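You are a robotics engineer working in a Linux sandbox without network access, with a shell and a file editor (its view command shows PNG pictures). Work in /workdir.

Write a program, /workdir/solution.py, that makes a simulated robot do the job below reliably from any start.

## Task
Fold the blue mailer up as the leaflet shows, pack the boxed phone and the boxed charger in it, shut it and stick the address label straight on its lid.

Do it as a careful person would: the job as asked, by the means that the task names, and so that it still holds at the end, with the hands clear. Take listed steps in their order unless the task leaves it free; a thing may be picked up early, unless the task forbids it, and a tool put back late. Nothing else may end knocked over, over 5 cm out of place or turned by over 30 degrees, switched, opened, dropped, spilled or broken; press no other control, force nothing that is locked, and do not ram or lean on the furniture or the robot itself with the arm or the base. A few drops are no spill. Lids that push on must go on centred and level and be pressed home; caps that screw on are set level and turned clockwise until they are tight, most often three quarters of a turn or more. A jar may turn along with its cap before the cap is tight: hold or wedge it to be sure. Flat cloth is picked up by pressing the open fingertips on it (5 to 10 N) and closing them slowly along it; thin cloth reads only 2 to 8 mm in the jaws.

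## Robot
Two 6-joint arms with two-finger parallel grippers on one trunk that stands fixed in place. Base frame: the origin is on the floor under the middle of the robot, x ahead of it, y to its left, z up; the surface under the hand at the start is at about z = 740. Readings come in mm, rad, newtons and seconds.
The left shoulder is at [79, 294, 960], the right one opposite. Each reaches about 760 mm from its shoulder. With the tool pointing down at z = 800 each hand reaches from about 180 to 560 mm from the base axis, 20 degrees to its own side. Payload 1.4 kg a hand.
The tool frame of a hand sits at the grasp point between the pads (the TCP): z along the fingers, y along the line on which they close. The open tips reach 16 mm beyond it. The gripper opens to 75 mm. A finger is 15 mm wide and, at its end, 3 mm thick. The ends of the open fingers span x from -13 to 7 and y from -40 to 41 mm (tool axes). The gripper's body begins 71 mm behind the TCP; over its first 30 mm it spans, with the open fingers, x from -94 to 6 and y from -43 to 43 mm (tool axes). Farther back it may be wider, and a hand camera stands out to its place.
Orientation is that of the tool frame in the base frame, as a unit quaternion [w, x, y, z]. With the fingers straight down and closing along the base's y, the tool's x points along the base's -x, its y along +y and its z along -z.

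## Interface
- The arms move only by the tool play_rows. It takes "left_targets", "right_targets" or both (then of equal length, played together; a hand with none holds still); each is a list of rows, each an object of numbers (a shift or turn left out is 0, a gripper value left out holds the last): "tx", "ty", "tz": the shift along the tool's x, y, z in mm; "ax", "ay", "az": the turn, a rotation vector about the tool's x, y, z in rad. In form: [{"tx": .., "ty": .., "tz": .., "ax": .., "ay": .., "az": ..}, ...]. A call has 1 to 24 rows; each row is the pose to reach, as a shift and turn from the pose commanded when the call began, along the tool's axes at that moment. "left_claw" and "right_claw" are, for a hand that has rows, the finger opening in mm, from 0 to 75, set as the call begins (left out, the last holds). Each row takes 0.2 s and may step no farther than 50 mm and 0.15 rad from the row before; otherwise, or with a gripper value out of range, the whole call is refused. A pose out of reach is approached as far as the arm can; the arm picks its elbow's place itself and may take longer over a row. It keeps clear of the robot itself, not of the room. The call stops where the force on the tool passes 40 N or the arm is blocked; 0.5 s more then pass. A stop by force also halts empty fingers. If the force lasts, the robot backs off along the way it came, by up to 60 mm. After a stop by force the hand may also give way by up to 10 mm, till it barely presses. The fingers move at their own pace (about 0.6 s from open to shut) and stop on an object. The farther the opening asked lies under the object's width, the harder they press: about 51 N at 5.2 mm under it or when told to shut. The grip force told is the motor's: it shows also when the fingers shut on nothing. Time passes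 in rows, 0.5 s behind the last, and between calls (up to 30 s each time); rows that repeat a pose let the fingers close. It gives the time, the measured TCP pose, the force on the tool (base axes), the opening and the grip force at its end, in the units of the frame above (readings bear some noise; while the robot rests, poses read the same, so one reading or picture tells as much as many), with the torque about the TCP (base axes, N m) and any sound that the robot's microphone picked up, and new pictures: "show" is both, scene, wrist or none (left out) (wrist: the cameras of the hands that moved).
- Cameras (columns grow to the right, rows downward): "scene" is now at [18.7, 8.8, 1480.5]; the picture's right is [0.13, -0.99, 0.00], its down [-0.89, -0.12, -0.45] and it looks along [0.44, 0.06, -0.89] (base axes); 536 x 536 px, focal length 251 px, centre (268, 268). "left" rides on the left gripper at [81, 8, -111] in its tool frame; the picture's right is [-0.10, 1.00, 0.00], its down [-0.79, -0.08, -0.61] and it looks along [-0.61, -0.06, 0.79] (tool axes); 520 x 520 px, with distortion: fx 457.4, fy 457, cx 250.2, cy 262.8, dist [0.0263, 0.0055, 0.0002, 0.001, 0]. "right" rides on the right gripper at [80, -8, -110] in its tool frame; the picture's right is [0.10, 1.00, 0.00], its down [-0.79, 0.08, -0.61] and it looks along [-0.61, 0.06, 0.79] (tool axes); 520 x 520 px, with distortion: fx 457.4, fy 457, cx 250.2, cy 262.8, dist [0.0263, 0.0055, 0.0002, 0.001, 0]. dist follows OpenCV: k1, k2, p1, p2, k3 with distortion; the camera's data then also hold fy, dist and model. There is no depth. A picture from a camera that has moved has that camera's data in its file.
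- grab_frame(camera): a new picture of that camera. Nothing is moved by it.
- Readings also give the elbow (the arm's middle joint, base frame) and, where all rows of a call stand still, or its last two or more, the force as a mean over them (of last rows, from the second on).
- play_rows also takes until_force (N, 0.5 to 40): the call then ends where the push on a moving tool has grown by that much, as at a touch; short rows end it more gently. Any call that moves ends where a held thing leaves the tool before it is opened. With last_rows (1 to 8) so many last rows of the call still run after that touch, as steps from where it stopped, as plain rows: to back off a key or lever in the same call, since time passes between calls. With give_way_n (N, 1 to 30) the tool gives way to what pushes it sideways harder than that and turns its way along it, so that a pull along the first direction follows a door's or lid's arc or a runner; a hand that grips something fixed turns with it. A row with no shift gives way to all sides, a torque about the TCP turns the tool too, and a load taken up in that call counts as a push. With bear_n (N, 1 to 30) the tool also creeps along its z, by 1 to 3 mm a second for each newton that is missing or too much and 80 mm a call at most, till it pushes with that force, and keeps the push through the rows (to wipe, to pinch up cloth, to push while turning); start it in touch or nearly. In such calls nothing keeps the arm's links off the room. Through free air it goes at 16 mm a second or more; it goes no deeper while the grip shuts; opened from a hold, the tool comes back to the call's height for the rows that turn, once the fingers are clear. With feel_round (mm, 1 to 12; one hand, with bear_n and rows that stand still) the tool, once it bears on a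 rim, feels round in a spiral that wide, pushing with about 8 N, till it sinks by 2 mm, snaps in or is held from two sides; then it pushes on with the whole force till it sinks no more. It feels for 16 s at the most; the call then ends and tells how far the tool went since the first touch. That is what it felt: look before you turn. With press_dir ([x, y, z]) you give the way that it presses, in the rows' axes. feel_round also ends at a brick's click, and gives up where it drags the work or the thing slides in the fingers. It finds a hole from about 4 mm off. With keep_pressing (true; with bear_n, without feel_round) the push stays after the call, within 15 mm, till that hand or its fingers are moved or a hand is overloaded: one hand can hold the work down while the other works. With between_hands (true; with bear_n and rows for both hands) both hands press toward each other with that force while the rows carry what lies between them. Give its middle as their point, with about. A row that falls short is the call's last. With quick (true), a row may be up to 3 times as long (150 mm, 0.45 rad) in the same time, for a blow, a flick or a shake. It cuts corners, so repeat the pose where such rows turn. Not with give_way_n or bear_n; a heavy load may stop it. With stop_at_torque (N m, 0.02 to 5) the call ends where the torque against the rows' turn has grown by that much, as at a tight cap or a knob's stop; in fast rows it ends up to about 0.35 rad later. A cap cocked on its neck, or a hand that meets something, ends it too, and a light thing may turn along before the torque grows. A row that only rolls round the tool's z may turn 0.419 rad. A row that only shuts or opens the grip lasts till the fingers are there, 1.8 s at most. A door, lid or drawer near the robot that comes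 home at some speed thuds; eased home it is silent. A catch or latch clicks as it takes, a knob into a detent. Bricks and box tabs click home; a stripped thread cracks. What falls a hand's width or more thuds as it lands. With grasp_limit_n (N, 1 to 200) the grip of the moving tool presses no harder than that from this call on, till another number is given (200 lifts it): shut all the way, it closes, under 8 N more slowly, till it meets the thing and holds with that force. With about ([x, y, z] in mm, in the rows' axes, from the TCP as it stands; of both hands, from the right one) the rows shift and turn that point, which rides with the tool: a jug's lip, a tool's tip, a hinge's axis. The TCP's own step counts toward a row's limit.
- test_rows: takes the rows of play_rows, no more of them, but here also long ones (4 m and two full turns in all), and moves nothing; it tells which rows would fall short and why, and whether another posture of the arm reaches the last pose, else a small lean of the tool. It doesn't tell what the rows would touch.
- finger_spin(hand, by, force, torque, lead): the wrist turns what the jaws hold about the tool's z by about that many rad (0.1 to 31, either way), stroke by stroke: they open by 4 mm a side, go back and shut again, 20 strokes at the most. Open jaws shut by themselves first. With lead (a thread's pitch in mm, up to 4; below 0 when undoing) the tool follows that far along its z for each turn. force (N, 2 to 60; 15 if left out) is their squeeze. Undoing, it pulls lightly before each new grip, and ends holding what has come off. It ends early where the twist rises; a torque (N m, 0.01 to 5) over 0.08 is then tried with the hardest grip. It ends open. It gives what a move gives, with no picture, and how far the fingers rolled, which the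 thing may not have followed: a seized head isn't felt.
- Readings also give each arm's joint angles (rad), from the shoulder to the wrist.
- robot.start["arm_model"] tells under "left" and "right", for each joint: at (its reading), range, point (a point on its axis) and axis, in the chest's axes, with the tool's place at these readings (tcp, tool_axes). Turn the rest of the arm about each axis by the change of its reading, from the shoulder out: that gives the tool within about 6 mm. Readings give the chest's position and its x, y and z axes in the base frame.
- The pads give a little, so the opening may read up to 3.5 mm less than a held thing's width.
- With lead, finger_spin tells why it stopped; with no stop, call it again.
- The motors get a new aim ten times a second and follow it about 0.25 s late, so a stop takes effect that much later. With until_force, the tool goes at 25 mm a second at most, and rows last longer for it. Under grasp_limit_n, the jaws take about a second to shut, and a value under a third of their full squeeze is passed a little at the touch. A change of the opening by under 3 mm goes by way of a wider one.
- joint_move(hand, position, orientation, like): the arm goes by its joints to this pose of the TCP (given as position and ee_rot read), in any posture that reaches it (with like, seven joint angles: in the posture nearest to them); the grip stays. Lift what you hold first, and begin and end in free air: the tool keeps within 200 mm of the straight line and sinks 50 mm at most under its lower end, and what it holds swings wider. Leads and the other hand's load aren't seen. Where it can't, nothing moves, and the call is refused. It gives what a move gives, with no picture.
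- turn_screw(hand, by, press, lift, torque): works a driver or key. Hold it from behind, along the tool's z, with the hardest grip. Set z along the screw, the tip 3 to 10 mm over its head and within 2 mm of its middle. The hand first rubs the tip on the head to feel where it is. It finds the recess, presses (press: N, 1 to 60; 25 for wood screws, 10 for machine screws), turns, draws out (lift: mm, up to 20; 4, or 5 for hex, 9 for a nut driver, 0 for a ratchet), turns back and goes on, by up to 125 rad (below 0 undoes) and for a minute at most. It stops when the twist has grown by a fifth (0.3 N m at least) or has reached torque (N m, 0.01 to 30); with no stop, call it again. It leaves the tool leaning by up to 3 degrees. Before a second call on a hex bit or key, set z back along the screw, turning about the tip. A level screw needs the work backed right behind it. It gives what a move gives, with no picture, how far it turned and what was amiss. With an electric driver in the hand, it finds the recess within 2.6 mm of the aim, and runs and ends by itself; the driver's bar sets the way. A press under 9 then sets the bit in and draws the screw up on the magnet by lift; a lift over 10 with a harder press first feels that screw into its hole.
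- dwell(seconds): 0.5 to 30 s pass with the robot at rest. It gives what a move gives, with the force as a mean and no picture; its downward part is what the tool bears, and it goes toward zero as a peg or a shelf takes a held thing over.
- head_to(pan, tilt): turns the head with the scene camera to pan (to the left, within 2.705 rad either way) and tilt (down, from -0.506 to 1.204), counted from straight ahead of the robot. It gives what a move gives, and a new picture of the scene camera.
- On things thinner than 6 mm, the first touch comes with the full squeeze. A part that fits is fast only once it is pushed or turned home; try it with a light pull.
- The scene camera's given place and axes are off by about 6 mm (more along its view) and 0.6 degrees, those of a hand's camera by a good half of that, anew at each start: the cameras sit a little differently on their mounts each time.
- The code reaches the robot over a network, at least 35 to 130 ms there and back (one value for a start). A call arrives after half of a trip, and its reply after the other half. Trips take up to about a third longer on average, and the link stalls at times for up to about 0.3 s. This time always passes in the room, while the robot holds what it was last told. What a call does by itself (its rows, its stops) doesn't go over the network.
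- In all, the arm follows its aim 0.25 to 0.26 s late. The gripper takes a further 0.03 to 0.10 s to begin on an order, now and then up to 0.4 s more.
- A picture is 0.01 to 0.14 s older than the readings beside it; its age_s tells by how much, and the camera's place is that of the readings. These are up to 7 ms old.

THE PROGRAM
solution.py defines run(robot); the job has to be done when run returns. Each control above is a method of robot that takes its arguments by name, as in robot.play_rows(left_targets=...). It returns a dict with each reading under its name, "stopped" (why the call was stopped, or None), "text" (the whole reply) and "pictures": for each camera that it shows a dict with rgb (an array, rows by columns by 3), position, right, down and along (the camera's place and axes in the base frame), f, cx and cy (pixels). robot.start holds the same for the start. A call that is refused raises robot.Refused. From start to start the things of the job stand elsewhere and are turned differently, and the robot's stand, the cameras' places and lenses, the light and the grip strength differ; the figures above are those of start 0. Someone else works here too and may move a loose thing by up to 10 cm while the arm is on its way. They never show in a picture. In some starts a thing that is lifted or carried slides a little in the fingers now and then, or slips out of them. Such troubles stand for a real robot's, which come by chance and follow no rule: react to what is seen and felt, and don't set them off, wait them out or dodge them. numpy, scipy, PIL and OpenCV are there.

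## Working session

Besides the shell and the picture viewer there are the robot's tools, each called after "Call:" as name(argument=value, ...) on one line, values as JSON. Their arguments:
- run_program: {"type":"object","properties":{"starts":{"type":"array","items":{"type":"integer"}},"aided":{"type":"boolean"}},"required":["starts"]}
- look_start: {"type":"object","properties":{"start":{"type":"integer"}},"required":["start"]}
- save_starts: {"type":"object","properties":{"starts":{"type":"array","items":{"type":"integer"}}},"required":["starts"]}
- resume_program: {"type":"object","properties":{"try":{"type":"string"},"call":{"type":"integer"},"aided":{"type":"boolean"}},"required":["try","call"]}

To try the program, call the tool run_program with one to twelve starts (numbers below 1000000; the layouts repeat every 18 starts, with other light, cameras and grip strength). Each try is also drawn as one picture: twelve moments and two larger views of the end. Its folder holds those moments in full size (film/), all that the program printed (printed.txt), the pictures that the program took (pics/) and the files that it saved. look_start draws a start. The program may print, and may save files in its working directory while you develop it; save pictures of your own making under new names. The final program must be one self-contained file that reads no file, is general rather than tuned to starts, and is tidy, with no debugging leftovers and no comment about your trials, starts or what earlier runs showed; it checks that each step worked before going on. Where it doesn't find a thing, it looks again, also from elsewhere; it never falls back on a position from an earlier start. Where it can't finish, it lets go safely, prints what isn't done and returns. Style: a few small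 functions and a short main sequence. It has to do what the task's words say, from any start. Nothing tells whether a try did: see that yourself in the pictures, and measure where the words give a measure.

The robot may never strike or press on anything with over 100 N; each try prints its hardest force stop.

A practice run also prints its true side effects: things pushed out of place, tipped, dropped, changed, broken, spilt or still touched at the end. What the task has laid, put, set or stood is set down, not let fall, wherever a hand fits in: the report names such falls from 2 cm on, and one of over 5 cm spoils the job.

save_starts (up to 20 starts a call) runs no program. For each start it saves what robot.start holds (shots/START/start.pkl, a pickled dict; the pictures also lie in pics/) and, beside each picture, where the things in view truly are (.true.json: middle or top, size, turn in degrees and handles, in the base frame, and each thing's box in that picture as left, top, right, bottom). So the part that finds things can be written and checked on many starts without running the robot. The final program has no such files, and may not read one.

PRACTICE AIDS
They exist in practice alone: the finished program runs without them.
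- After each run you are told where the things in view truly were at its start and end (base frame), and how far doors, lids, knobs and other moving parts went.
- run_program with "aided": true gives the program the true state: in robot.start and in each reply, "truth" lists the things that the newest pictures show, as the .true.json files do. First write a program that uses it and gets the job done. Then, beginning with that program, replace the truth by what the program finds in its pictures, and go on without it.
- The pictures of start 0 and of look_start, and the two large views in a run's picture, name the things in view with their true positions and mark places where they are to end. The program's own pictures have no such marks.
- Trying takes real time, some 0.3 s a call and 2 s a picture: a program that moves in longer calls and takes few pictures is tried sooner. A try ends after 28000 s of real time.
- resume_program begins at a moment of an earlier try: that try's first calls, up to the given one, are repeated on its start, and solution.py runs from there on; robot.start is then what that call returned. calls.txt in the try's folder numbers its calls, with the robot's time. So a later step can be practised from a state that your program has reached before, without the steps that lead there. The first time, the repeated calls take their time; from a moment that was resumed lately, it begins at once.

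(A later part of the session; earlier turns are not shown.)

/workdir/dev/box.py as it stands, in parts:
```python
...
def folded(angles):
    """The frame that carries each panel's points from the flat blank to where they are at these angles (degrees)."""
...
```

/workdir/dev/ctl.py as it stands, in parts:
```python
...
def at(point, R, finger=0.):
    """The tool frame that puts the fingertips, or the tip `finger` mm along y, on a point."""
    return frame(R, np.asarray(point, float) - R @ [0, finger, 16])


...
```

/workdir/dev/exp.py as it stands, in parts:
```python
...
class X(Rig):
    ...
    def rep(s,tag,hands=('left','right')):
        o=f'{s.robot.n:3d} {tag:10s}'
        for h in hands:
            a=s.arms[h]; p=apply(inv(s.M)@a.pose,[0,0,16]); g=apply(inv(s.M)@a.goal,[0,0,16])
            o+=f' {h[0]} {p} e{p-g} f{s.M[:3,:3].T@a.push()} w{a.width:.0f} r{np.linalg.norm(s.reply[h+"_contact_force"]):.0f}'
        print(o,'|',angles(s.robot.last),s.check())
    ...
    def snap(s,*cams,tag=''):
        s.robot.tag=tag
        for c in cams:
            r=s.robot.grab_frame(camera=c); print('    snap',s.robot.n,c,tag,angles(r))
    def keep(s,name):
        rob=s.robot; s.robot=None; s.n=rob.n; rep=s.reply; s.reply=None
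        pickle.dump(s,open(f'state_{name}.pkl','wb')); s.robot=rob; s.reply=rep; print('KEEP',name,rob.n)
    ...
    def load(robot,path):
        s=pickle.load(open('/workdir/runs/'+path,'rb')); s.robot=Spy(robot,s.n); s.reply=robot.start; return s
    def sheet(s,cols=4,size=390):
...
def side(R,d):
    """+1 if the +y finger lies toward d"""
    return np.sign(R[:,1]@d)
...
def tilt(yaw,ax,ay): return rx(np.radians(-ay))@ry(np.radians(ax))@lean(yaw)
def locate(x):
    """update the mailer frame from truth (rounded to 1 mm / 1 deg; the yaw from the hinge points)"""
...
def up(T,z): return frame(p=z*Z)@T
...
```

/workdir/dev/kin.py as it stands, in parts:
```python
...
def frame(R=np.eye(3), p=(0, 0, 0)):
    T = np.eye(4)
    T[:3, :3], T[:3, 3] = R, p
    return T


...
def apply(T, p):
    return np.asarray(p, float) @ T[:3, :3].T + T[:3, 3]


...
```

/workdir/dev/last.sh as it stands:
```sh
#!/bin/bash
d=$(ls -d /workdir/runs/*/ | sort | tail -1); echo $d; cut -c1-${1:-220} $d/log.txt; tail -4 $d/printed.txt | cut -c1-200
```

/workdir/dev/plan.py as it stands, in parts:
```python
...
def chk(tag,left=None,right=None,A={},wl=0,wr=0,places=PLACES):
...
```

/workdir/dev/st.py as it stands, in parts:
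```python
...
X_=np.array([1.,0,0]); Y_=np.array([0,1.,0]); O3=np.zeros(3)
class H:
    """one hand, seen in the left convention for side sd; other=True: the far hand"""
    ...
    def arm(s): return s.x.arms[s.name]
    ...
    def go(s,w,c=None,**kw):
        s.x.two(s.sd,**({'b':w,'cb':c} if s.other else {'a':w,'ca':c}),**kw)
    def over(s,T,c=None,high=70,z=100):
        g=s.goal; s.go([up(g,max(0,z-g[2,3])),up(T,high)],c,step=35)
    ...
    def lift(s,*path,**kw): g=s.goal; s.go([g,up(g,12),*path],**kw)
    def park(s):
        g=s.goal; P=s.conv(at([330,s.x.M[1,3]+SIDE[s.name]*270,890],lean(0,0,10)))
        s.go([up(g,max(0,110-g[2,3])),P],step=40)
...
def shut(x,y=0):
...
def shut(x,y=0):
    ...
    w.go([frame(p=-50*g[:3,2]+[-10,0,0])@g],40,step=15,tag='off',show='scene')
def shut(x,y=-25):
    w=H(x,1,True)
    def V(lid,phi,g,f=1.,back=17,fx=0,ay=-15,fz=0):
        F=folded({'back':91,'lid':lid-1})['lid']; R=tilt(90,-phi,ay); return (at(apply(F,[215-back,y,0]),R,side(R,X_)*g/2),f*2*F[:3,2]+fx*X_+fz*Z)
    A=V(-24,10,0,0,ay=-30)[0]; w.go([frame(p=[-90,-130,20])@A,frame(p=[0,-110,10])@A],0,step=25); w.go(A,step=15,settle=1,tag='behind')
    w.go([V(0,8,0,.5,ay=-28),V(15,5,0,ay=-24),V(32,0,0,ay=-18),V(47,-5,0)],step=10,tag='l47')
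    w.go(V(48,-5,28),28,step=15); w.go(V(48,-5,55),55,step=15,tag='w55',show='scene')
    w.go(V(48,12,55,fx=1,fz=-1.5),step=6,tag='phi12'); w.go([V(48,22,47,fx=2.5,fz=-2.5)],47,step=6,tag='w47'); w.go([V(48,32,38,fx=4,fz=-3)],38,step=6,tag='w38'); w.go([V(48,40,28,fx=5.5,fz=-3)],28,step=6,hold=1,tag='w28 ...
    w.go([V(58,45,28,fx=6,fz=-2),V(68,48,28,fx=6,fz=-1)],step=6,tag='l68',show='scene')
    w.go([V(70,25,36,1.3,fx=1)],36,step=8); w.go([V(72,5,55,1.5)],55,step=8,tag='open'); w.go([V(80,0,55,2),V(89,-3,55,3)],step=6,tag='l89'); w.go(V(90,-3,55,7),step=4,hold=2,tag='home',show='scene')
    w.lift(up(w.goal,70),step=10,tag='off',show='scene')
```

```bash
cd /workdir/dev; cat >> st.py <<'E'
def pin_wall(h,N=22):
    T=at([-3,-90,69],tilt(90,0,-48)); h.over(frame(p=[0,-35,0])@T,70,high=45); h.go(up(T,7),step=12,settle=1); h.go([up(T,-1),(T,[0,0,-N])],step=4,tag='pin')
def unpin_wall(h): g=h.goal; h.lift(frame(p=[-10,-60,50])@g); h.park()
E
sed -i 's/^def shut(x,y=-25)/def shut(x,y=0)/' st.py
cat > ../solution.py <<'E'
import sys; sys.path.insert(0,'/workdir/dev')
from st import *
QUIET+=['lfe','lbe','rfe','rbe','lo','ro','li','ri','lt','rt']
def run(robot):
    x=X.load(robot,'068_start0/state_tuck.pkl')
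    try:
        h=H(x,-1,True); g=h.goal; h.lift(frame(p=[0,-60,50])@g); locate(x); pin_wall(h); x.keep('tuck')
        shut(x); x.keep('shut'); unpin_wall(h); H(x,1,True).park(); locate(x)
    finally: x.sheet()
E
```

```text
(no output)
```

Call:
resume_program(try="068_start0", call=318, aided=true)

```text
start 0: the program ran to its end; ended at 758 s after 26 calls; force stops 0; side effects: none; picture: runs/070_start0/film.png
truly, at the start (base frame, mm): blue mailer middle [376.0, 36.0, 741.0], turned -86.0 degrees; boxed phone middle [547.0, -158.0, 749.0], turned 46.0 degrees; blue mailer inside top [380.0, 37.0, 743.0], turned -86.0 degrees; boxed charger middle [366.0, -279.0, 750.0], turned 77.0 degrees; address label middle [414.0, 384.0, 815.0], turned -90.0 degrees; blue mailer left wall top middle [363.0, 196.0, 741.0], turned to -0.0 degrees (shut 90.0, open 0.0); blue mailer left outer wall middle [366.0, 161.0, 741.0], turned to -0.0 degrees (shut 90.0, open 0.0); blue mailer left inner wall middle [360.0, 229.0, 741.0], turned to -0.0 degrees (shut 90.0, open 0.0); blue mailer left front ear middle [286.0, 142.0, 741.0], turned to -0.0 degrees (shut 90.0, open 0.0); blue mailer left back ear middle [448.0, 155.0, 741.0], turned to 0.0 degrees (shut 90.0, open 0.0); blue mailer front wall middle [293.0, 30.0, 741.0], turned to 0.0 degrees (shut 90.0, open 0.0); blue mailer right front ear middle [303.0, -82.0, 741.0], turned to -0.0 degrees (shut 90.0, open 0.0); blue mailer back wall middle [459.0, 43.0, 741.0], turned to -0.0 degrees (shut 90.0, open 0.0); blue mailer left lid wing middle [531.0, 154.0, 741.0], turned to 0.0 degrees (shut 90.0, open 0.0); label feeder middle [457.0, 384.0, 777.0], turned -90.0 degrees; blue mailer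 right inner wall middle [391.0, -157.0, 741.0], turned to -0.0 degrees (shut 90.0, open 0.0)
truly, at the end (base frame, mm): blue mailer middle [271.0, 28.0, 741.0], turned -97.0 degrees; boxed phone middle [272.0, 28.0, 752.0], turned 172.0 degrees; boxed charger middle [270.0, 26.0, 772.0], turned 172.0 degrees; address label middle [414.0, 384.0, 815.0], turned -90.0 degrees; label feeder middle [457.0, 384.0, 777.0], turned -90.0 degrees; blue mailer right wall top middle [261.0, -62.0, 805.0], turned to 87.0 degrees (shut 90.0, open 0.0); blue mailer left wall top middle [281.0, 118.0, 805.0], turned to 90.0 degrees (shut 90.0, open 0.0); blue mailer right lid wing middle [259.0, -51.0, 819.0], turned to 94.6 degrees (shut 90.0, open 0.0); blue mailer left lid wing middle [278.0, 108.0, 819.0], turned to 94.6 degrees (shut 90.0, open 0.0); blue mailer right back ear middle [289.0, -65.0, 771.0], turned to 89.5 degrees (shut 90.0, open 0.0); blue mailer left outer wall middle [282.0, 121.0, 773.0], turned to 89.6 degrees (shut 90.0, open 0.0); blue mailer right inner wall middle [261.0, -58.0, 774.0], turned to 92.3 degrees (shut 90.0, open 0.0); blue mailer left inner wall middle [281.0, 114.0, 774.0], turned to 89.4 degrees (shut 90.0, open 0.0); blue mailer left front ear middle [249.0, 121.0, 774.0], turned to 89.4 degrees (shut 90.0, open 0.0); blue mailer lid middle [283.0, 27.0, 837.0], turned to 48.2 degrees (shut 90.0, open 0.0); blue mailer tuck flap middle [218.0, 34.0, 871.0], turned to 37.4 degrees (shut 90.0, open 0.0)
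truly, parts that move: blue mailer left wall top turns from 90 (shut) to 0 (open) degrees: -0 at the start, -0 to 90 on the way, 90 at the end; blue mailer left outer wall turns from 90 (shut) to 0 (open) degrees: -0 at the start, -0 to 89.7 on the way, 89.6 at the end; blue mailer left inner wall turns from 90 (shut) to 0 (open) degrees: -0 at the start, -0 to 89.4 on the way, 89.4 at the end; blue mailer left front ear turns from 90 (shut) to 0 (open) degrees: -0 at the start, -0 to 89.7 on the way, 89.4 at the end; blue mailer left back ear turns from 90 (shut) to 0 (open) degrees: 0 at the start, 0 to 0 on the way, 0 at the end; blue mailer front wall turns from 90 (shut) to 0 (open) degrees: 0 at the start, 0 to 83.6 on the way, 83.6 at the end; blue mailer right front ear turns from 90 (shut) to 0 (open) degrees: -0 at the start, -0 to -0 on the way, -0 at the end; blue mailer back wall turns from 90 (shut) to 0 (open) degrees: -0 at the start, -0 to 91.2 on the way, 91.2 at the end
```

```bash
/workdir/dev/last.sh 190
```

```text
/workdir/runs/070_start0/
    located 320 [385.2  30.9] -1.0 M[385, 31, 741] -1 t0 Tk=48 lw=95 rw=95
324 pin        l [-5.6 92.  67.3] e[-2.6  2.  -1.7] f[  0.1  -0.  -18.5] w70 r14 | M[385, 31, 741] -1 t0 F=84 B=91 Tk=48 lw=95 rw=95 
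KEEP tuck 324
327 behind     r [ 85.2   0.6 139.2] e[-0.8  0.6 -0.8] f[ 0.3 -0.2 -0.2] w0 r0 | M[385, 31, 741] -1 t0 F=84 B=91 Tk=48 lw=95 rw=95 
328 l47        r [ -3.2   0.4 124.1] e[6.6 0.4 1.8] f[-2.6  0.5 -1.7] w0 r11 | M[385, 31, 741] -2 t0 F=84 B=91 Lid=43 Tk=48 lw=95 rw=95 
330 w55        r [-39.   -3.8 121.5] e[-0.8 -3.2 -2.1] f[-1.4  0.8 -1.4] w55 r8 | M[324, 25, 742] -11 t0 F=84 B=91 Lid=45 Tk=48 lw=95 rw=95 
331 phi12      r [-43.6  -3.9 113.3] e[-5.9 -5.4 -2.4] f[ 0.3  0.2 -2.1] w55 r10 | M[324, 25, 741] -11 t0 F=84 B=91 Lid=58 Tk=48 lw=95 rw=95 
332 w47        r [-28.9  -3.6 109.7] e[ 3.7 -5.9 -3. ] f[-0.4  0.1 -1. ] w46 r8 | M[324, 25, 741] -11 t0 F=84 B=91 Lid=53 Tk=47 lw=95 rw=95 r.fing~tuck:0
333 w38        r [-23.4  -4.1 108.1] e[ 3.5 -6.7 -3.4] f[ 0.4  0.2 -1.6] w38 r7 | M[324, 25, 741] -11 t0 F=84 B=91 Lid=47 Tk=47 lw=95 rw=95 r.fing~lid:4 r.fing~tuck:0
334 w28        r [-16.9  -6.3 106.1] e[ 4.6 -8.6 -6.5] f[-0.2 -0.4  0.1] w27 r4 | M[324, 25, 741] -11 t0 F=84 B=91 Lid=49 Tk=47 lw=95 rw=95 r.fing~lid:3 r.fing~tuck:0
335 l68        r [-23.7  -6.1  90.8] e[12.3 -8.8  4. ] f[-0.5  0.2 -0.3] w27 r5 | M[324, 25, 741] -11 t0 F=84 B=91 Lid=67 Tk=47 lw=95 rw=95 r.fing~lid:4 r.fing~tuck:0
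337 open       r [-53.2   1.2  87.1] e[ 2.9  0.6 -2. ] f[-2.  -0.1 -1.7] w55 r9 | M[273, 28, 741] -6 t0 B=91 Lid=53 Tk=47 lw=95 rw=95 r.fing~lid:0 r.fing~tuck:0
338 l89        r [-57.3   2.3  71.4] e[3.4 2.7 3. ] f[-0.5 -0.1 -6.8] w55 r8 | M[272, 28, 741] -7 t0 F=84 B=91 Lid=80 lw=95 rw=95 
339 home       r [-57.7   1.1  68. ] e[3.1 1.5 1.1] f[ -0.1   0.3 -15.7] w55 r15 | M[272, 28, 741] -7 t0 F=84 B=91 Lid=84 lw=95 rw=95 
340 off        r [-60.6  -1.  135.1] e[ 0.2 -0.6 -1.9] f[-0.3 -0.4  2.7] w55 r3 | M[271, 28, 741] -7 t0 B=91 Lid=48 Tk=37 lw=95 rw=95 
KEEP shut 340
    located 344 [270.8  28.2] -7.0 M[271, 28, 741] -7 t0 Lid=48 Tk=37 lw=95 rw=95
```

```bash
cd /workdir/runs/070_start0; tail -30 calls.txt | cut -c1-230 | head -16; ls film pics | head -40
```

```text
315 690.4 s play_rows
316 692.4 s play_rows
317 694.8 s play_rows
318 697.0 s play_rows
319 699.0 s play_rows
320 699.1 s grab_frame
321 703.4 s play_rows
322 705.0 s play_rows
323 705.8 s play_rows
324 707.6 s play_rows
325 711.5 s play_rows
326 713.7 s play_rows
327 714.5 s play_rows
328 718.5 s play_rows
329 720.6 s play_rows
330 721.9 s play_rows
film:
00_695s.png
01_697s.png
02_699s.png
03_699s.png
04_722s.png
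05_731s.png
06_734s.png
07_743s.png
08_746s.png
09_746s.png
10_758s.png
11_758s.png

pics:
383_scene.json
383_scene.png
385_scene.json
385_scene.png
395_scene.json
395_scene.png
399_scene.json
399_scene.png
400_scene.json
400_scene.png
404_scene.json
404_scene.png
405_scene.json
405_scene.png
409_scene.json
409_scene.png
```

View /workdir/v/s0.png

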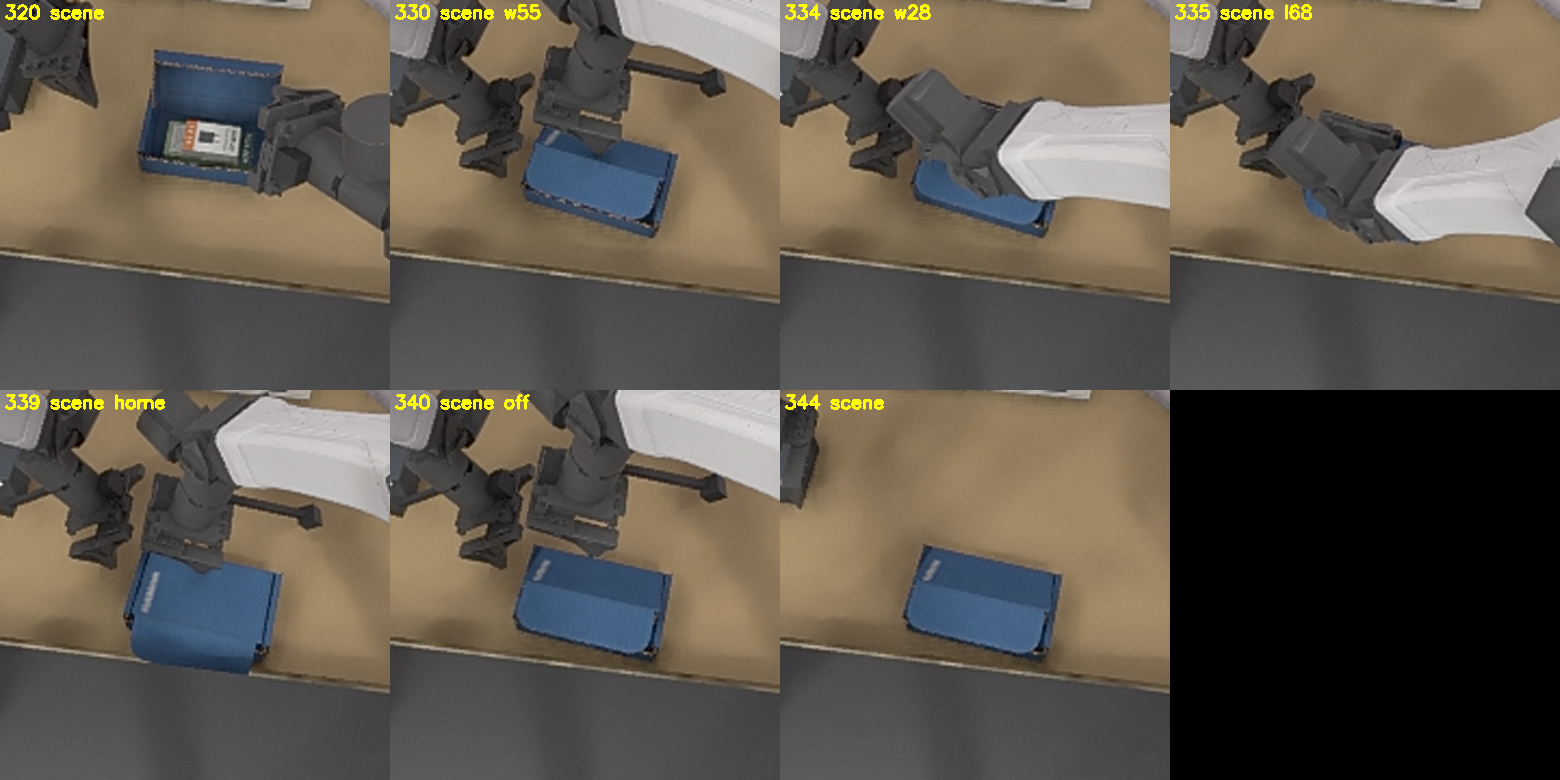

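```bash
cd /workdir/dev; cat >> st.py <<'E'
def pin_wall(h,N=24):
    T=at([-4,-87.5,66],tilt(0,-5,-33)); h.over(frame(p=[-15,-25,0])@T,0,high=45); h.go(up(T,7),step=12,settle=1); h.go([up(T,-1),(T,[0,0,-N])],step=4,tag='pin')
E
sed -i 's/^def shut(x,y=0)/def shut(x,y=38)/; s/back=17,fx=0,ay=-15,fz=0/back=17,fx=0,ay=-27,fz=0/; s/V(15,5,0,ay=-24),V(32,0,0,ay=-18)/V(15,5,0),V(32,0,0)/; s/frame(p=\[-90,-130,20\])@A,frame(p=\[0,-110,10\])@A/frame(p=[-90,-190,20])@A,frame(p=[0,-170,10])@A/' st.py
cat > t.py <<'E'
from plan import *
A0={'front':84,'back':91,'tuck':100}
for s in (1,-1): A0.update({('front ear',s):90,('back ear',s):90,('outer',s):90,('top',s):88,('inner',s):92,('wing',s):95})
PL=[(376,36),(360,-15),(420,10),(400,130)]
Hd=at([-4,89,66],tilt(0,-5,33))
for lid,phi,g,ay in ((-24,10,0,-30),(15,5,0,-27),(47,-5,55,-27),(48,40,28,-27),(68,48,28,-27),(90,-3,55,-27)):
    F=folded({'back':91,'lid':lid-1})['lid']; R=tilt(90,-phi,ay); T=at(apply(F,[198,38,0]),R,np.sign(R[0,1])*g/2)
    chk(f'{lid}',Hd,T,{**A0,'lid':max(lid,0)},wr=g,places=PL)
E
python3 t.py | cut -c1-200
```

```text
-24       lm 1.00 0.97 1.01 0.91 rm 0.73 0.90 0.54 -1.00 | body~fing:44 body~body:68 | 
15        lm 1.00 0.97 1.01 0.91 rm 0.72 0.82 0.64 -1.00 | body~fing:41 fing~fing:68 | r.fing~lid:0 r.fing~tuck:0
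47        lm 1.00 0.97 1.01 0.91 rm 0.74 0.81 0.65 0.14 | body~fing:35 body~body:56 | 
48        lm 1.00 0.97 1.01 0.91 rm 1.10 0.86 1.10 0.99 | cam~fing:45 body~fing:45 | r.fing~lid:1 r.fing~tuck:2
68        lm 1.00 0.97 1.01 0.91 rm 0.92 0.78 0.99 0.90 plate[54, 44, 82, 69] | cam~body:33 cam~fing:35 | r.fing~lid:4 r.fing~tuck:5
90        lm 1.00 0.97 1.01 0.91 rm 1.03 1.11 0.95 0.63 | body~fing:15 body~body:25 | 
```

Call:
resume_program(try="068_start0", call=318, aided=true)

```text
start 0: the program ran to its end; ended at 750 s after 26 calls; force stops 0; side effects: none; picture: runs/071_start0/film.png
truly, at the start (base frame, mm): blue mailer middle [376.0, 36.0, 741.0], turned -86.0 degrees; boxed phone middle [547.0, -158.0, 749.0], turned 46.0 degrees; blue mailer inside top [380.0, 37.0, 743.0], turned -86.0 degrees; boxed charger middle [366.0, -279.0, 750.0], turned 77.0 degrees; address label middle [414.0, 384.0, 815.0], turned -90.0 degrees; blue mailer left wall top middle [363.0, 196.0, 741.0], turned to -0.0 degrees (shut 90.0, open 0.0); blue mailer left outer wall middle [366.0, 161.0, 741.0], turned to -0.0 degrees (shut 90.0, open 0.0); blue mailer left inner wall middle [360.0, 229.0, 741.0], turned to -0.0 degrees (shut 90.0, open 0.0); blue mailer left front ear middle [286.0, 142.0, 741.0], turned to -0.0 degrees (shut 90.0, open 0.0); blue mailer left back ear middle [448.0, 155.0, 741.0], turned to 0.0 degrees (shut 90.0, open 0.0); blue mailer front wall middle [293.0, 30.0, 741.0], turned to 0.0 degrees (shut 90.0, open 0.0); blue mailer right front ear middle [303.0, -82.0, 741.0], turned to -0.0 degrees (shut 90.0, open 0.0); blue mailer back wall middle [459.0, 43.0, 741.0], turned to -0.0 degrees (shut 90.0, open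 0.0); blue mailer left lid wing middle [531.0, 154.0, 741.0], turned to 0.0 degrees (shut 90.0, open 0.0); label feeder middle [457.0, 384.0, 777.0], turned -90.0 degrees; blue mailer right inner wall middle [391.0, -157.0, 741.0], turned to -0.0 degrees (shut 90.0, open 0.0)
truly, at the end (base frame, mm): blue mailer middle [385.0, 31.0, 741.0], turned -91.0 degrees; boxed phone middle [384.0, 32.0, 752.0], turned 178.0 degrees; boxed charger middle [382.0, 29.0, 772.0], turned 178.0 degrees; address label middle [414.0, 384.0, 815.0], turned -90.0 degrees; label feeder middle [457.0, 384.0, 777.0], turned -90.0 degrees; blue mailer right wall top middle [383.0, -59.0, 805.0], turned to 85.3 degrees (shut 90.0, open 0.0); blue mailer left wall top middle [387.0, 121.0, 804.0], turned to 94.9 degrees (shut 90.0, open 0.0); blue mailer right lid wing middle [380.0, -49.0, 815.0], turned to 94.7 degrees (shut 90.0, open 0.0); blue mailer left lid wing middle [383.0, 111.0, 815.0], turned to 94.7 degrees (shut 90.0, open 0.0); blue mailer left front ear middle [359.0, 122.0, 771.0], turned to 89.5 degrees (shut 90.0, open 0.0); blue mailer right outer wall middle [383.0, -62.0, 773.0], turned to 89.6 degrees (shut 90.0, open 0.0); blue mailer left outer wall middle [387.0, 125.0, 773.0], turned to 89.6 degrees (shut 90.0, open 0.0); blue mailer right inner wall middle [384.0, -55.0, 774.0], turned to 94.0 degrees (shut 90.0, open 0.0); blue mailer left inner wall middle [387.0, 117.0, 773.0], turned to 84.4 degrees (shut 90.0, open 0.0); blue mailer right back ear middle [412.0, -60.0, 771.0], turned to 89.5 degrees (shut 90.0, open 0.0); blue mailer tuck flap middle [327.0, 32.0, 862.0], turned to 37.6 degrees (shut 90.0, open 0.0)
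truly, parts that move: blue mailer left wall top turns from 90 (shut) to 0 (open) degrees: -0 at the start, -0 to 95.1 on the way, 94.9 at the end; blue mailer left outer wall turns from 90 (shut) to 0 (open) degrees: -0 at the start, -0 to 89.6 on the way, 89.6 at the end; blue mailer left inner wall turns from 90 (shut) to 0 (open) degrees: -0 at the start, -0 to 89.3 on the way, 84.4 at the end; blue mailer left front ear turns from 90 (shut) to 0 (open) degrees: -0 at the start, -0 to 89.5 on the way, 89.5 at the end; blue mailer left back ear turns from 90 (shut) to 0 (open) degrees: 0 at the start, 0 to 0 on the way, 0 at the end; blue mailer front wall turns from 90 (shut) to 0 (open) degrees: 0 at the start, 0 to 91.2 on the way, 91.2 at the end; blue mailer right front ear turns from 90 (shut) to 0 (open) degrees: -0 at the start, -0 to -0 on the way, -0 at the end; blue mailer back wall turns from 90 (shut) to 0 (open) degrees: -0 at the start, -0 to 91.2 on the way, 91.2 at the end
```

```bash
/workdir/dev/last.sh 190
```

```text
/workdir/runs/071_start0/
    located 320 [385.2  30.9] -1.0 M[385, 31, 741] -1 t0 Tk=48 lw=95 rw=95
324 pin        l [-7.  91.6 63.3] e[-3.   4.1 -2.7] f[  0.2  -0.1 -21.5] w0 r19 | M[385, 31, 741] -1 t0 F=84 B=91 Tk=48 lw=95 rw=95 
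KEEP tuck 324
327 behind     r [ 85.7  40.  138.4] e[-0.2  2.  -1.6] f[ 0.6  0.3 -0.9] w0 r2 | M[385, 31, 741] -1 t0 F=84 B=91 Tk=48 lw=95 rw=95 
328 l47        r [ -2.4  38.2 123.5] e[7.3 0.2 1.2] f[-2.9 -0.1 -0.9] w0 r4 | M[385, 31, 741] -1 t0 F=84 B=91 Lid=44 Tk=48 lw=95 rw=95 
330 w55        r [-41.   34.6 119.2] e[-2.9 -2.3 -4.2] f[-1.1  0.5 -0.5] w55 r11 | M[385, 31, 741] -1 t0 F=84 B=91 Lid=53 Tk=48 lw=95 rw=95 
331 phi12      r [-46.5  33.4 106.8] e[-8.8 -7.2 -9.4] f[ 0.4 -0.4 -0.8] w55 r9 | M[385, 31, 741] -1 t0 F=84 B=91 Lid=59 Tk=57 lw=95 rw=95 
332 w47        r [-43.9  31.7  99.7] e[-11.4 -10.3 -13.7] f[ 1.7 -0.3 -0.8] w47 r6 | M[385, 31, 741] -1 t0 F=84 B=91 Lid=62 Tk=66 lw=95 rw=95 
333 w38        r [-40.3  29.7  94.7] e[-13.5 -12.8 -17.6] f[ 4.2  0.6 -2.1] w38 r6 | M[385, 31, 741] -1 t0 F=84 B=91 Lid=66 Tk=76 lw=95 rw=95 
334 w28        r [-37.6  29.5  91.2] e[-16.1 -12.6 -22.1] f[ 6.   0.5 -1.9] w28 r7 | M[385, 31, 741] -1 t0 F=84 B=86 Lid=76 Tk=72 lw=95 rw=95 
335 l68        r [-39.3  29.2  88. ] e[ -3.3 -13.5   0.4] f[ 9.8  3.5 -7.3] w28 r13 | M[385, 31, 741] -1 t0 F=88 B=84 Lid=80 Tk=70 lw=95 rw=95 
337 open       r [-56.4  31.2  81.4] e[-0.3 -7.9 -7.9] f[-1.9 -0.  -0.1] w55 r10 | M[385, 31, 741] -1 t0 F=91 B=86 Lid=85 Tk=48 lw=95 rw=95 
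338 l89        r [-62.6  29.1  73.2] e[-1.9 -8.3  4.9] f[-0.1  2.5 -8.3] w55 r15 | M[385, 31, 741] -1 t0 F=91 B=91 Lid=87 Tk=40 lw=95 rw=95 body~fing:19
339 home       r [-62.5  27.7  71.2] e[-1.8 -9.7  4.3] f[ -0.    2.8 -17.2] w54 r20 | M[385, 31, 741] -1 t0 F=91 B=91 Lid=87 Tk=32 lw=95 rw=95 body~fing:19
340 off        r [-60.4  36.1 135.4] e[ 0.3 -1.2 -1.5] f[-0.2 -0.7  1.6] w55 r2 | M[385, 31, 741] -1 t0 F=91 B=91 Lid=53 Tk=38 lw=95 rw=95 
KEEP shut 340
    located 344 [385.2  30.9] -1.0 M[385, 31, 741] -1 t0 Lid=53 Tk=38 lw=95 rw=95
```

```bash
cd /workdir/dev; cat >> st.py <<'E'
def follow(h,T,c=None,dF=(0,0,0),tries=3,tol=2.2,tag=None,lim=12,**kw):
    F=h.x.M[:3,:3].T@h.arm.wrench[:3]*[1,h.sd,1]+dF
    for k in range(tries):
        h.go((T,F),c,**{'step':8,**kw}); c=None; e=apply(T,[0,0,16])-h.tip
        if np.linalg.norm(e)<tol: break
        F=F+e*[.22,.22,.4]; F/=max(1,np.linalg.norm(F)/lim)
    if tag: h.x.rep(tag+f'/{k}',[h.name])
def shut(x,y=38):
    w=H(x,1,True); LF=lambda lid,t=0:folded({'back':91,'lid':lid-1,'tuck':t})
    def V(lid,phi,g,back=17,ay=-27):
        R=tilt(90,-phi,ay); return at(apply(LF(lid)['lid'],[215-back,y,-1.5]),R,side(R,X_)*g/2)
    def W(lid,t,r):
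        F=LF(lid,t); a=apply(F['lid'],[198,y,-1.5]); b=apply(F['tuck'],[215+r,y,-.5]); d=a-b; g=np.linalg.norm(d)
        return V(lid,np.degrees(np.arctan2(d[2],d[0])),g),g
    N=lambda lid,f:f*LF(lid)['lid'][:3,2]
    A=V(-24,10,0,ay=-30); w.go([frame(p=[-90,-190,20])@A,frame(p=[0,-170,10])@A],0,step=25); w.go(A,step=15,settle=1,tag='behind')
    w.go([(V(0,8,0),N(0,1)),(V(15,5,0),N(15,2.5)),(V(30,0,0),N(30,2.8)),(V(40,-8,0),N(40,2.5))],step=10,tag='l40')
    follow(w,V(40,-10,28),28,N(40,-1),tries=1); follow(w,V(40,-10,54),54,tag='w54')
    for t,r in ((58,42),(70,41),(82,40),(94,39),(106,38),(116,36)):
        T,g=W(42,t,r); follow(w,T,g,.8*LF(42,t)['tuck'][:3,2],tag=f't{t}')
    x.snap('scene')
    for lid in (50,58,66):
        T,g=W(lid,116,36); follow(w,T,tag=f'l{lid}')
    x.snap('scene'); x.keep('entered')
    w.go((V(68,30,48),N(68,2.5)+[2,0,0]),48,step=8,tag='o48'); w.go((V(70,5,60),N(70,3)),60,step=8,tag='open')
    w.go([(V(80,0,60),N(80,4)),(V(90,-3,60,ay=-35),N(90,6))],step=6,tag='l90'); w.go((w.goal,N(90,12)),step=4,hold=2,tag='home',show='scene')
    w.lift(up(w.goal,70),step=10,tag='off',show='scene')
E
cat > ../solution.py <<'E'
import sys; sys.path.insert(0,'/workdir/dev')
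from st import *
QUIET+=['lfe','lbe','rfe','rbe','lo','ro','li','ri','lt','rt','lw','rw']
def run(robot):
    x=X.load(robot,'071_start0/state_tuck.pkl')
    try:
        h=H(x,-1,True)
        shut(x); x.keep('shut'); unpin_wall(h); H(x,1,True).park(); locate(x)
    finally: x.sheet()
E
```

```text
(no output)
```

Call:
resume_program(try="071_start0", call=324, aided=true)

```text
start 0: the program ran to its end; ended at 767 s after 40 calls; force stops 0; side effects: none; picture: runs/072_start0/film.png
truly, at the start (base frame, mm): blue mailer middle [376.0, 36.0, 741.0], turned -86.0 degrees; boxed phone middle [547.0, -158.0, 749.0], turned 46.0 degrees; blue mailer inside top [380.0, 37.0, 743.0], turned -86.0 degrees; boxed charger middle [366.0, -279.0, 750.0], turned 77.0 degrees; address label middle [414.0, 384.0, 815.0], turned -90.0 degrees; blue mailer left wall top middle [363.0, 196.0, 741.0], turned to -0.0 degrees (shut 90.0, open 0.0); blue mailer left outer wall middle [366.0, 161.0, 741.0], turned to -0.0 degrees (shut 90.0, open 0.0); blue mailer left inner wall middle [360.0, 229.0, 741.0], turned to -0.0 degrees (shut 90.0, open 0.0); blue mailer left front ear middle [286.0, 142.0, 741.0], turned to -0.0 degrees (shut 90.0, open 0.0); blue mailer left back ear middle [448.0, 155.0, 741.0], turned to 0.0 degrees (shut 90.0, open 0.0); blue mailer front wall middle [293.0, 30.0, 741.0], turned to 0.0 degrees (shut 90.0, open 0.0); blue mailer right front ear middle [303.0, -82.0, 741.0], turned to -0.0 degrees (shut 90.0, open 0.0); blue mailer back wall middle [459.0, 43.0, 741.0], turned to -0.0 degrees (shut 90.0, open 0.0); blue mailer left lid wing middle [531.0, 154.0, 741.0], turned to 0.0 degrees (shut 90.0, open 0.0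); label feeder middle [457.0, 384.0, 777.0], turned -90.0 degrees; blue mailer right inner wall middle [391.0, -157.0, 741.0], turned to -0.0 degrees (shut 90.0, open 0.0)
truly, at the end (base frame, mm): blue mailer middle [385.0, 31.0, 741.0], turned -91.0 degrees; boxed phone middle [383.0, 32.0, 752.0], turned 178.0 degrees; boxed charger middle [381.0, 29.0, 772.0], turned 178.0 degrees; address label middle [414.0, 384.0, 815.0], turned -90.0 degrees; label feeder middle [457.0, 384.0, 777.0], turned -90.0 degrees; blue mailer right wall top middle [382.0, -59.0, 805.0], turned to 86.7 degrees (shut 90.0, open 0.0); blue mailer left wall top middle [387.0, 121.0, 804.0], turned to 94.6 degrees (shut 90.0, open 0.0); blue mailer right outer wall middle [382.0, -62.0, 773.0], turned to 89.6 degrees (shut 90.0, open 0.0); blue mailer left front ear middle [355.0, 122.0, 773.0], turned to 89.4 degrees (shut 90.0, open 0.0); blue mailer right inner wall middle [382.0, -55.0, 774.0], turned to 92.6 degrees (shut 90.0, open 0.0); blue mailer left outer wall middle [387.0, 125.0, 773.0], turned to 89.6 degrees (shut 90.0, open 0.0); blue mailer right lid wing middle [384.0, -49.0, 779.0], turned to 94.7 degrees (shut 90.0, open 0.0); blue mailer left inner wall middle [387.0, 117.0, 773.0], turned to 84.7 degrees (shut 90.0, open 0.0); blue mailer right back ear middle [411.0, -60.0, 771.0], turned to 89.5 degrees (shut 90.0, open 0.0); blue mailer left lid wing middle [388.0, 111.0, 779.0], turned to 94.7 degrees (shut 90.0, open 0.0); blue mailer lid middle [385.0, 31.0, 802.0], turned to 91.3 degrees (shut 90.0, open 0.0)
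truly, parts that move: blue mailer left wall top turns from 90 (shut) to 0 (open) degrees: -0 at the start, -0 to 94.8 on the way, 94.6 at the end; blue mailer left outer wall turns from 90 (shut) to 0 (open) degrees: -0 at the start, -0 to 89.7 on the way, 89.6 at the end; blue mailer left inner wall turns from 90 (shut) to 0 (open) degrees: -0 at the start, -0 to 89.3 on the way, 84.7 at the end; blue mailer left front ear turns from 90 (shut) to 0 (open) degrees: -0 at the start, -0 to 89.5 on the way, 89.4 at the end; blue mailer left back ear turns from 90 (shut) to 0 (open) degrees: 0 at the start, 0 to 0 on the way, 0 at the end; blue mailer front wall turns from 90 (shut) to 0 (open) degrees: 0 at the start, 0 to 85 on the way, 85 at the end; blue mailer right front ear turns from 90 (shut) to 0 (open) degrees: -0 at the start, -0 to -0 on the way, -0 at the end; blue mailer back wall turns from 90 (shut) to 0 (open) degrees: -0 at the start, -0 to 91.2 on the way, 91.2 at the end
```

```bash
/workdir/dev/last.sh 190
```

```text
/workdir/runs/072_start0/
327 behind     r [ 86.9  38.9 139.4] e[-0.4  0.9 -0. ] f[ 0.5  0.4 -1. ] w0 r4 | M[385, 31, 741] -1 t0 F=84 B=91 Tk=48 
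328 l40        r [  5.5  38.1 130. ] e[ 6.5  0.1 -0.3] f[-2.8 -0.3 -1. ] w0 r12 | M[385, 31, 741] -1 t0 F=84 B=91 Lid=35 Tk=48 
331 w54/1      r [-29.6  35.9 134.7] e[-2.   0.1  0.3] f[-0.5  0.4  0.2] w54 r8 | M[385, 31, 741] -1 t0 F=84 B=91 Lid=43 Tk=51 
334 t58/2      r [-31.6  35.9 130.4] e[-0.6 -0.9 -0.4] f[ 0.8  0.5 -1. ] w55 r4 | M[385, 31, 741] -1 t0 F=84 B=91 Lid=43 Tk=58 
336 t70/1      r [-30.5  37.  126.2] e[-1.  -1.6 -0.9] f[ 1.3  1.6 -1.7] w52 r4 | M[385, 31, 741] -1 t0 F=84 B=91 Lid=44 Tk=70 
338 t82/1      r [-28.6  41.  124.2] e[-1.3  0.7  0.3] f[ 1.9  1.1 -0.4] w49 r1 | M[385, 31, 741] -1 t0 F=84 B=91 Lid=44 Tk=79 
340 t94/1      r [-24.4  42.3 123.1] e[0.  0.7 1.8] f[ 2.7  1.1 -2.5] w46 r5 | M[385, 31, 741] -1 t0 F=84 B=91 Lid=43 Tk=90 
342 t106/1     r [-21.   41.4 119.5] e[ 0.1 -1.3  0.3] f[ 3.5  1.4 -1.5] w41 r3 | M[385, 31, 741] -1 t0 F=85 B=91 Lid=44 Tk=102 
344 t116/1     r [-15.8  43.4 117.8] e[ 2.   0.4 -0.8] f[ 3.   1.5 -4.1] w37 r7 | M[385, 31, 741] -1 t0 F=85 B=91 Lid=42 Tk=116 r.fing~lid:2 r.fing~tuck:4
    snap 345 scene  M[385, 31, 741] -1 t0 F=85 B=91 Lid=42 Tk=116
348 l50/2      r [-22.9  44.8 106.9] e[ 1.6  0.9 -1.8] f[ 0.2 -0.2 -0.4] w37 r4 | M[385, 31, 741] -1 t0 F=85 B=91 Lid=51 Tk=117 r.fing~lid:2 r.fing~tuck:3
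351 l58/2      r [-28.4  46.2  97.7] e[ 1.5  1.6 -0.4] f[ 0.1 -0.2 -0.7] w37 r5 | M[385, 31, 741] -1 t0 F=85 B=91 Lid=57 Tk=118 r.fing~lid:1 r.fing~tuck:2
354 l66/2      r [-32.4  46.9  86.4] e[ 1.1  1.7 -0.3] f[-0.6 -1.3  0.1] w37 r3 | M[385, 31, 741] -1 t0 F=85 B=91 Lid=66 Tk=118 r.fing~lid:2 r.fing~tuck:3
    snap 355 scene  M[385, 31, 741] -1 t0 F=85 B=91 Lid=66 Tk=118
KEEP entered 355
356 o48        r [-37.7  42.4  93.8] e[ 9.2 -1.1  6.2] f[-0.5  0.3 -2.9] w48 r1 | M[385, 31, 741] -1 t0 F=85 B=91 Lid=61 Tk=102 
357 open       r [-49.7  38.9  91.5] e[ 7.4 -0.3 -1.8] f[-2.4  0.3 -2.1] w60 r4 | M[385, 31, 741] -1 t0 F=85 B=91 Lid=68 Tk=101 
358 l90        r [-56.8  31.4  66.8] e[ 6.4 -5.7 -1.5] f[-1.2  0.6 -4.1] w60 r7 | M[385, 31, 741] -1 t0 F=85 B=91 Lid=92 Tk=88 
359 home       r [-57.1  30.4  65. ] e[ 6.1 -6.7 -3.4] f[-1.4 -0.4 -8.8] w60 r11 | M[385, 31, 741] -1 t0 F=85 B=91 Lid=92 Tk=88 
360 off        r [-59.6  35.  138.1] e[ 3.7 -2.1 -0.3] f[-0.4 -0.3  0.7] w60 r3 | M[385, 31, 741] -1 t0 F=85 B=91 Lid=91 Tk=88 
KEEP shut 360
    located 364 [385.  31.] -1.0 M[385, 31, 741] -1 t0 F=85 Lid=91
```

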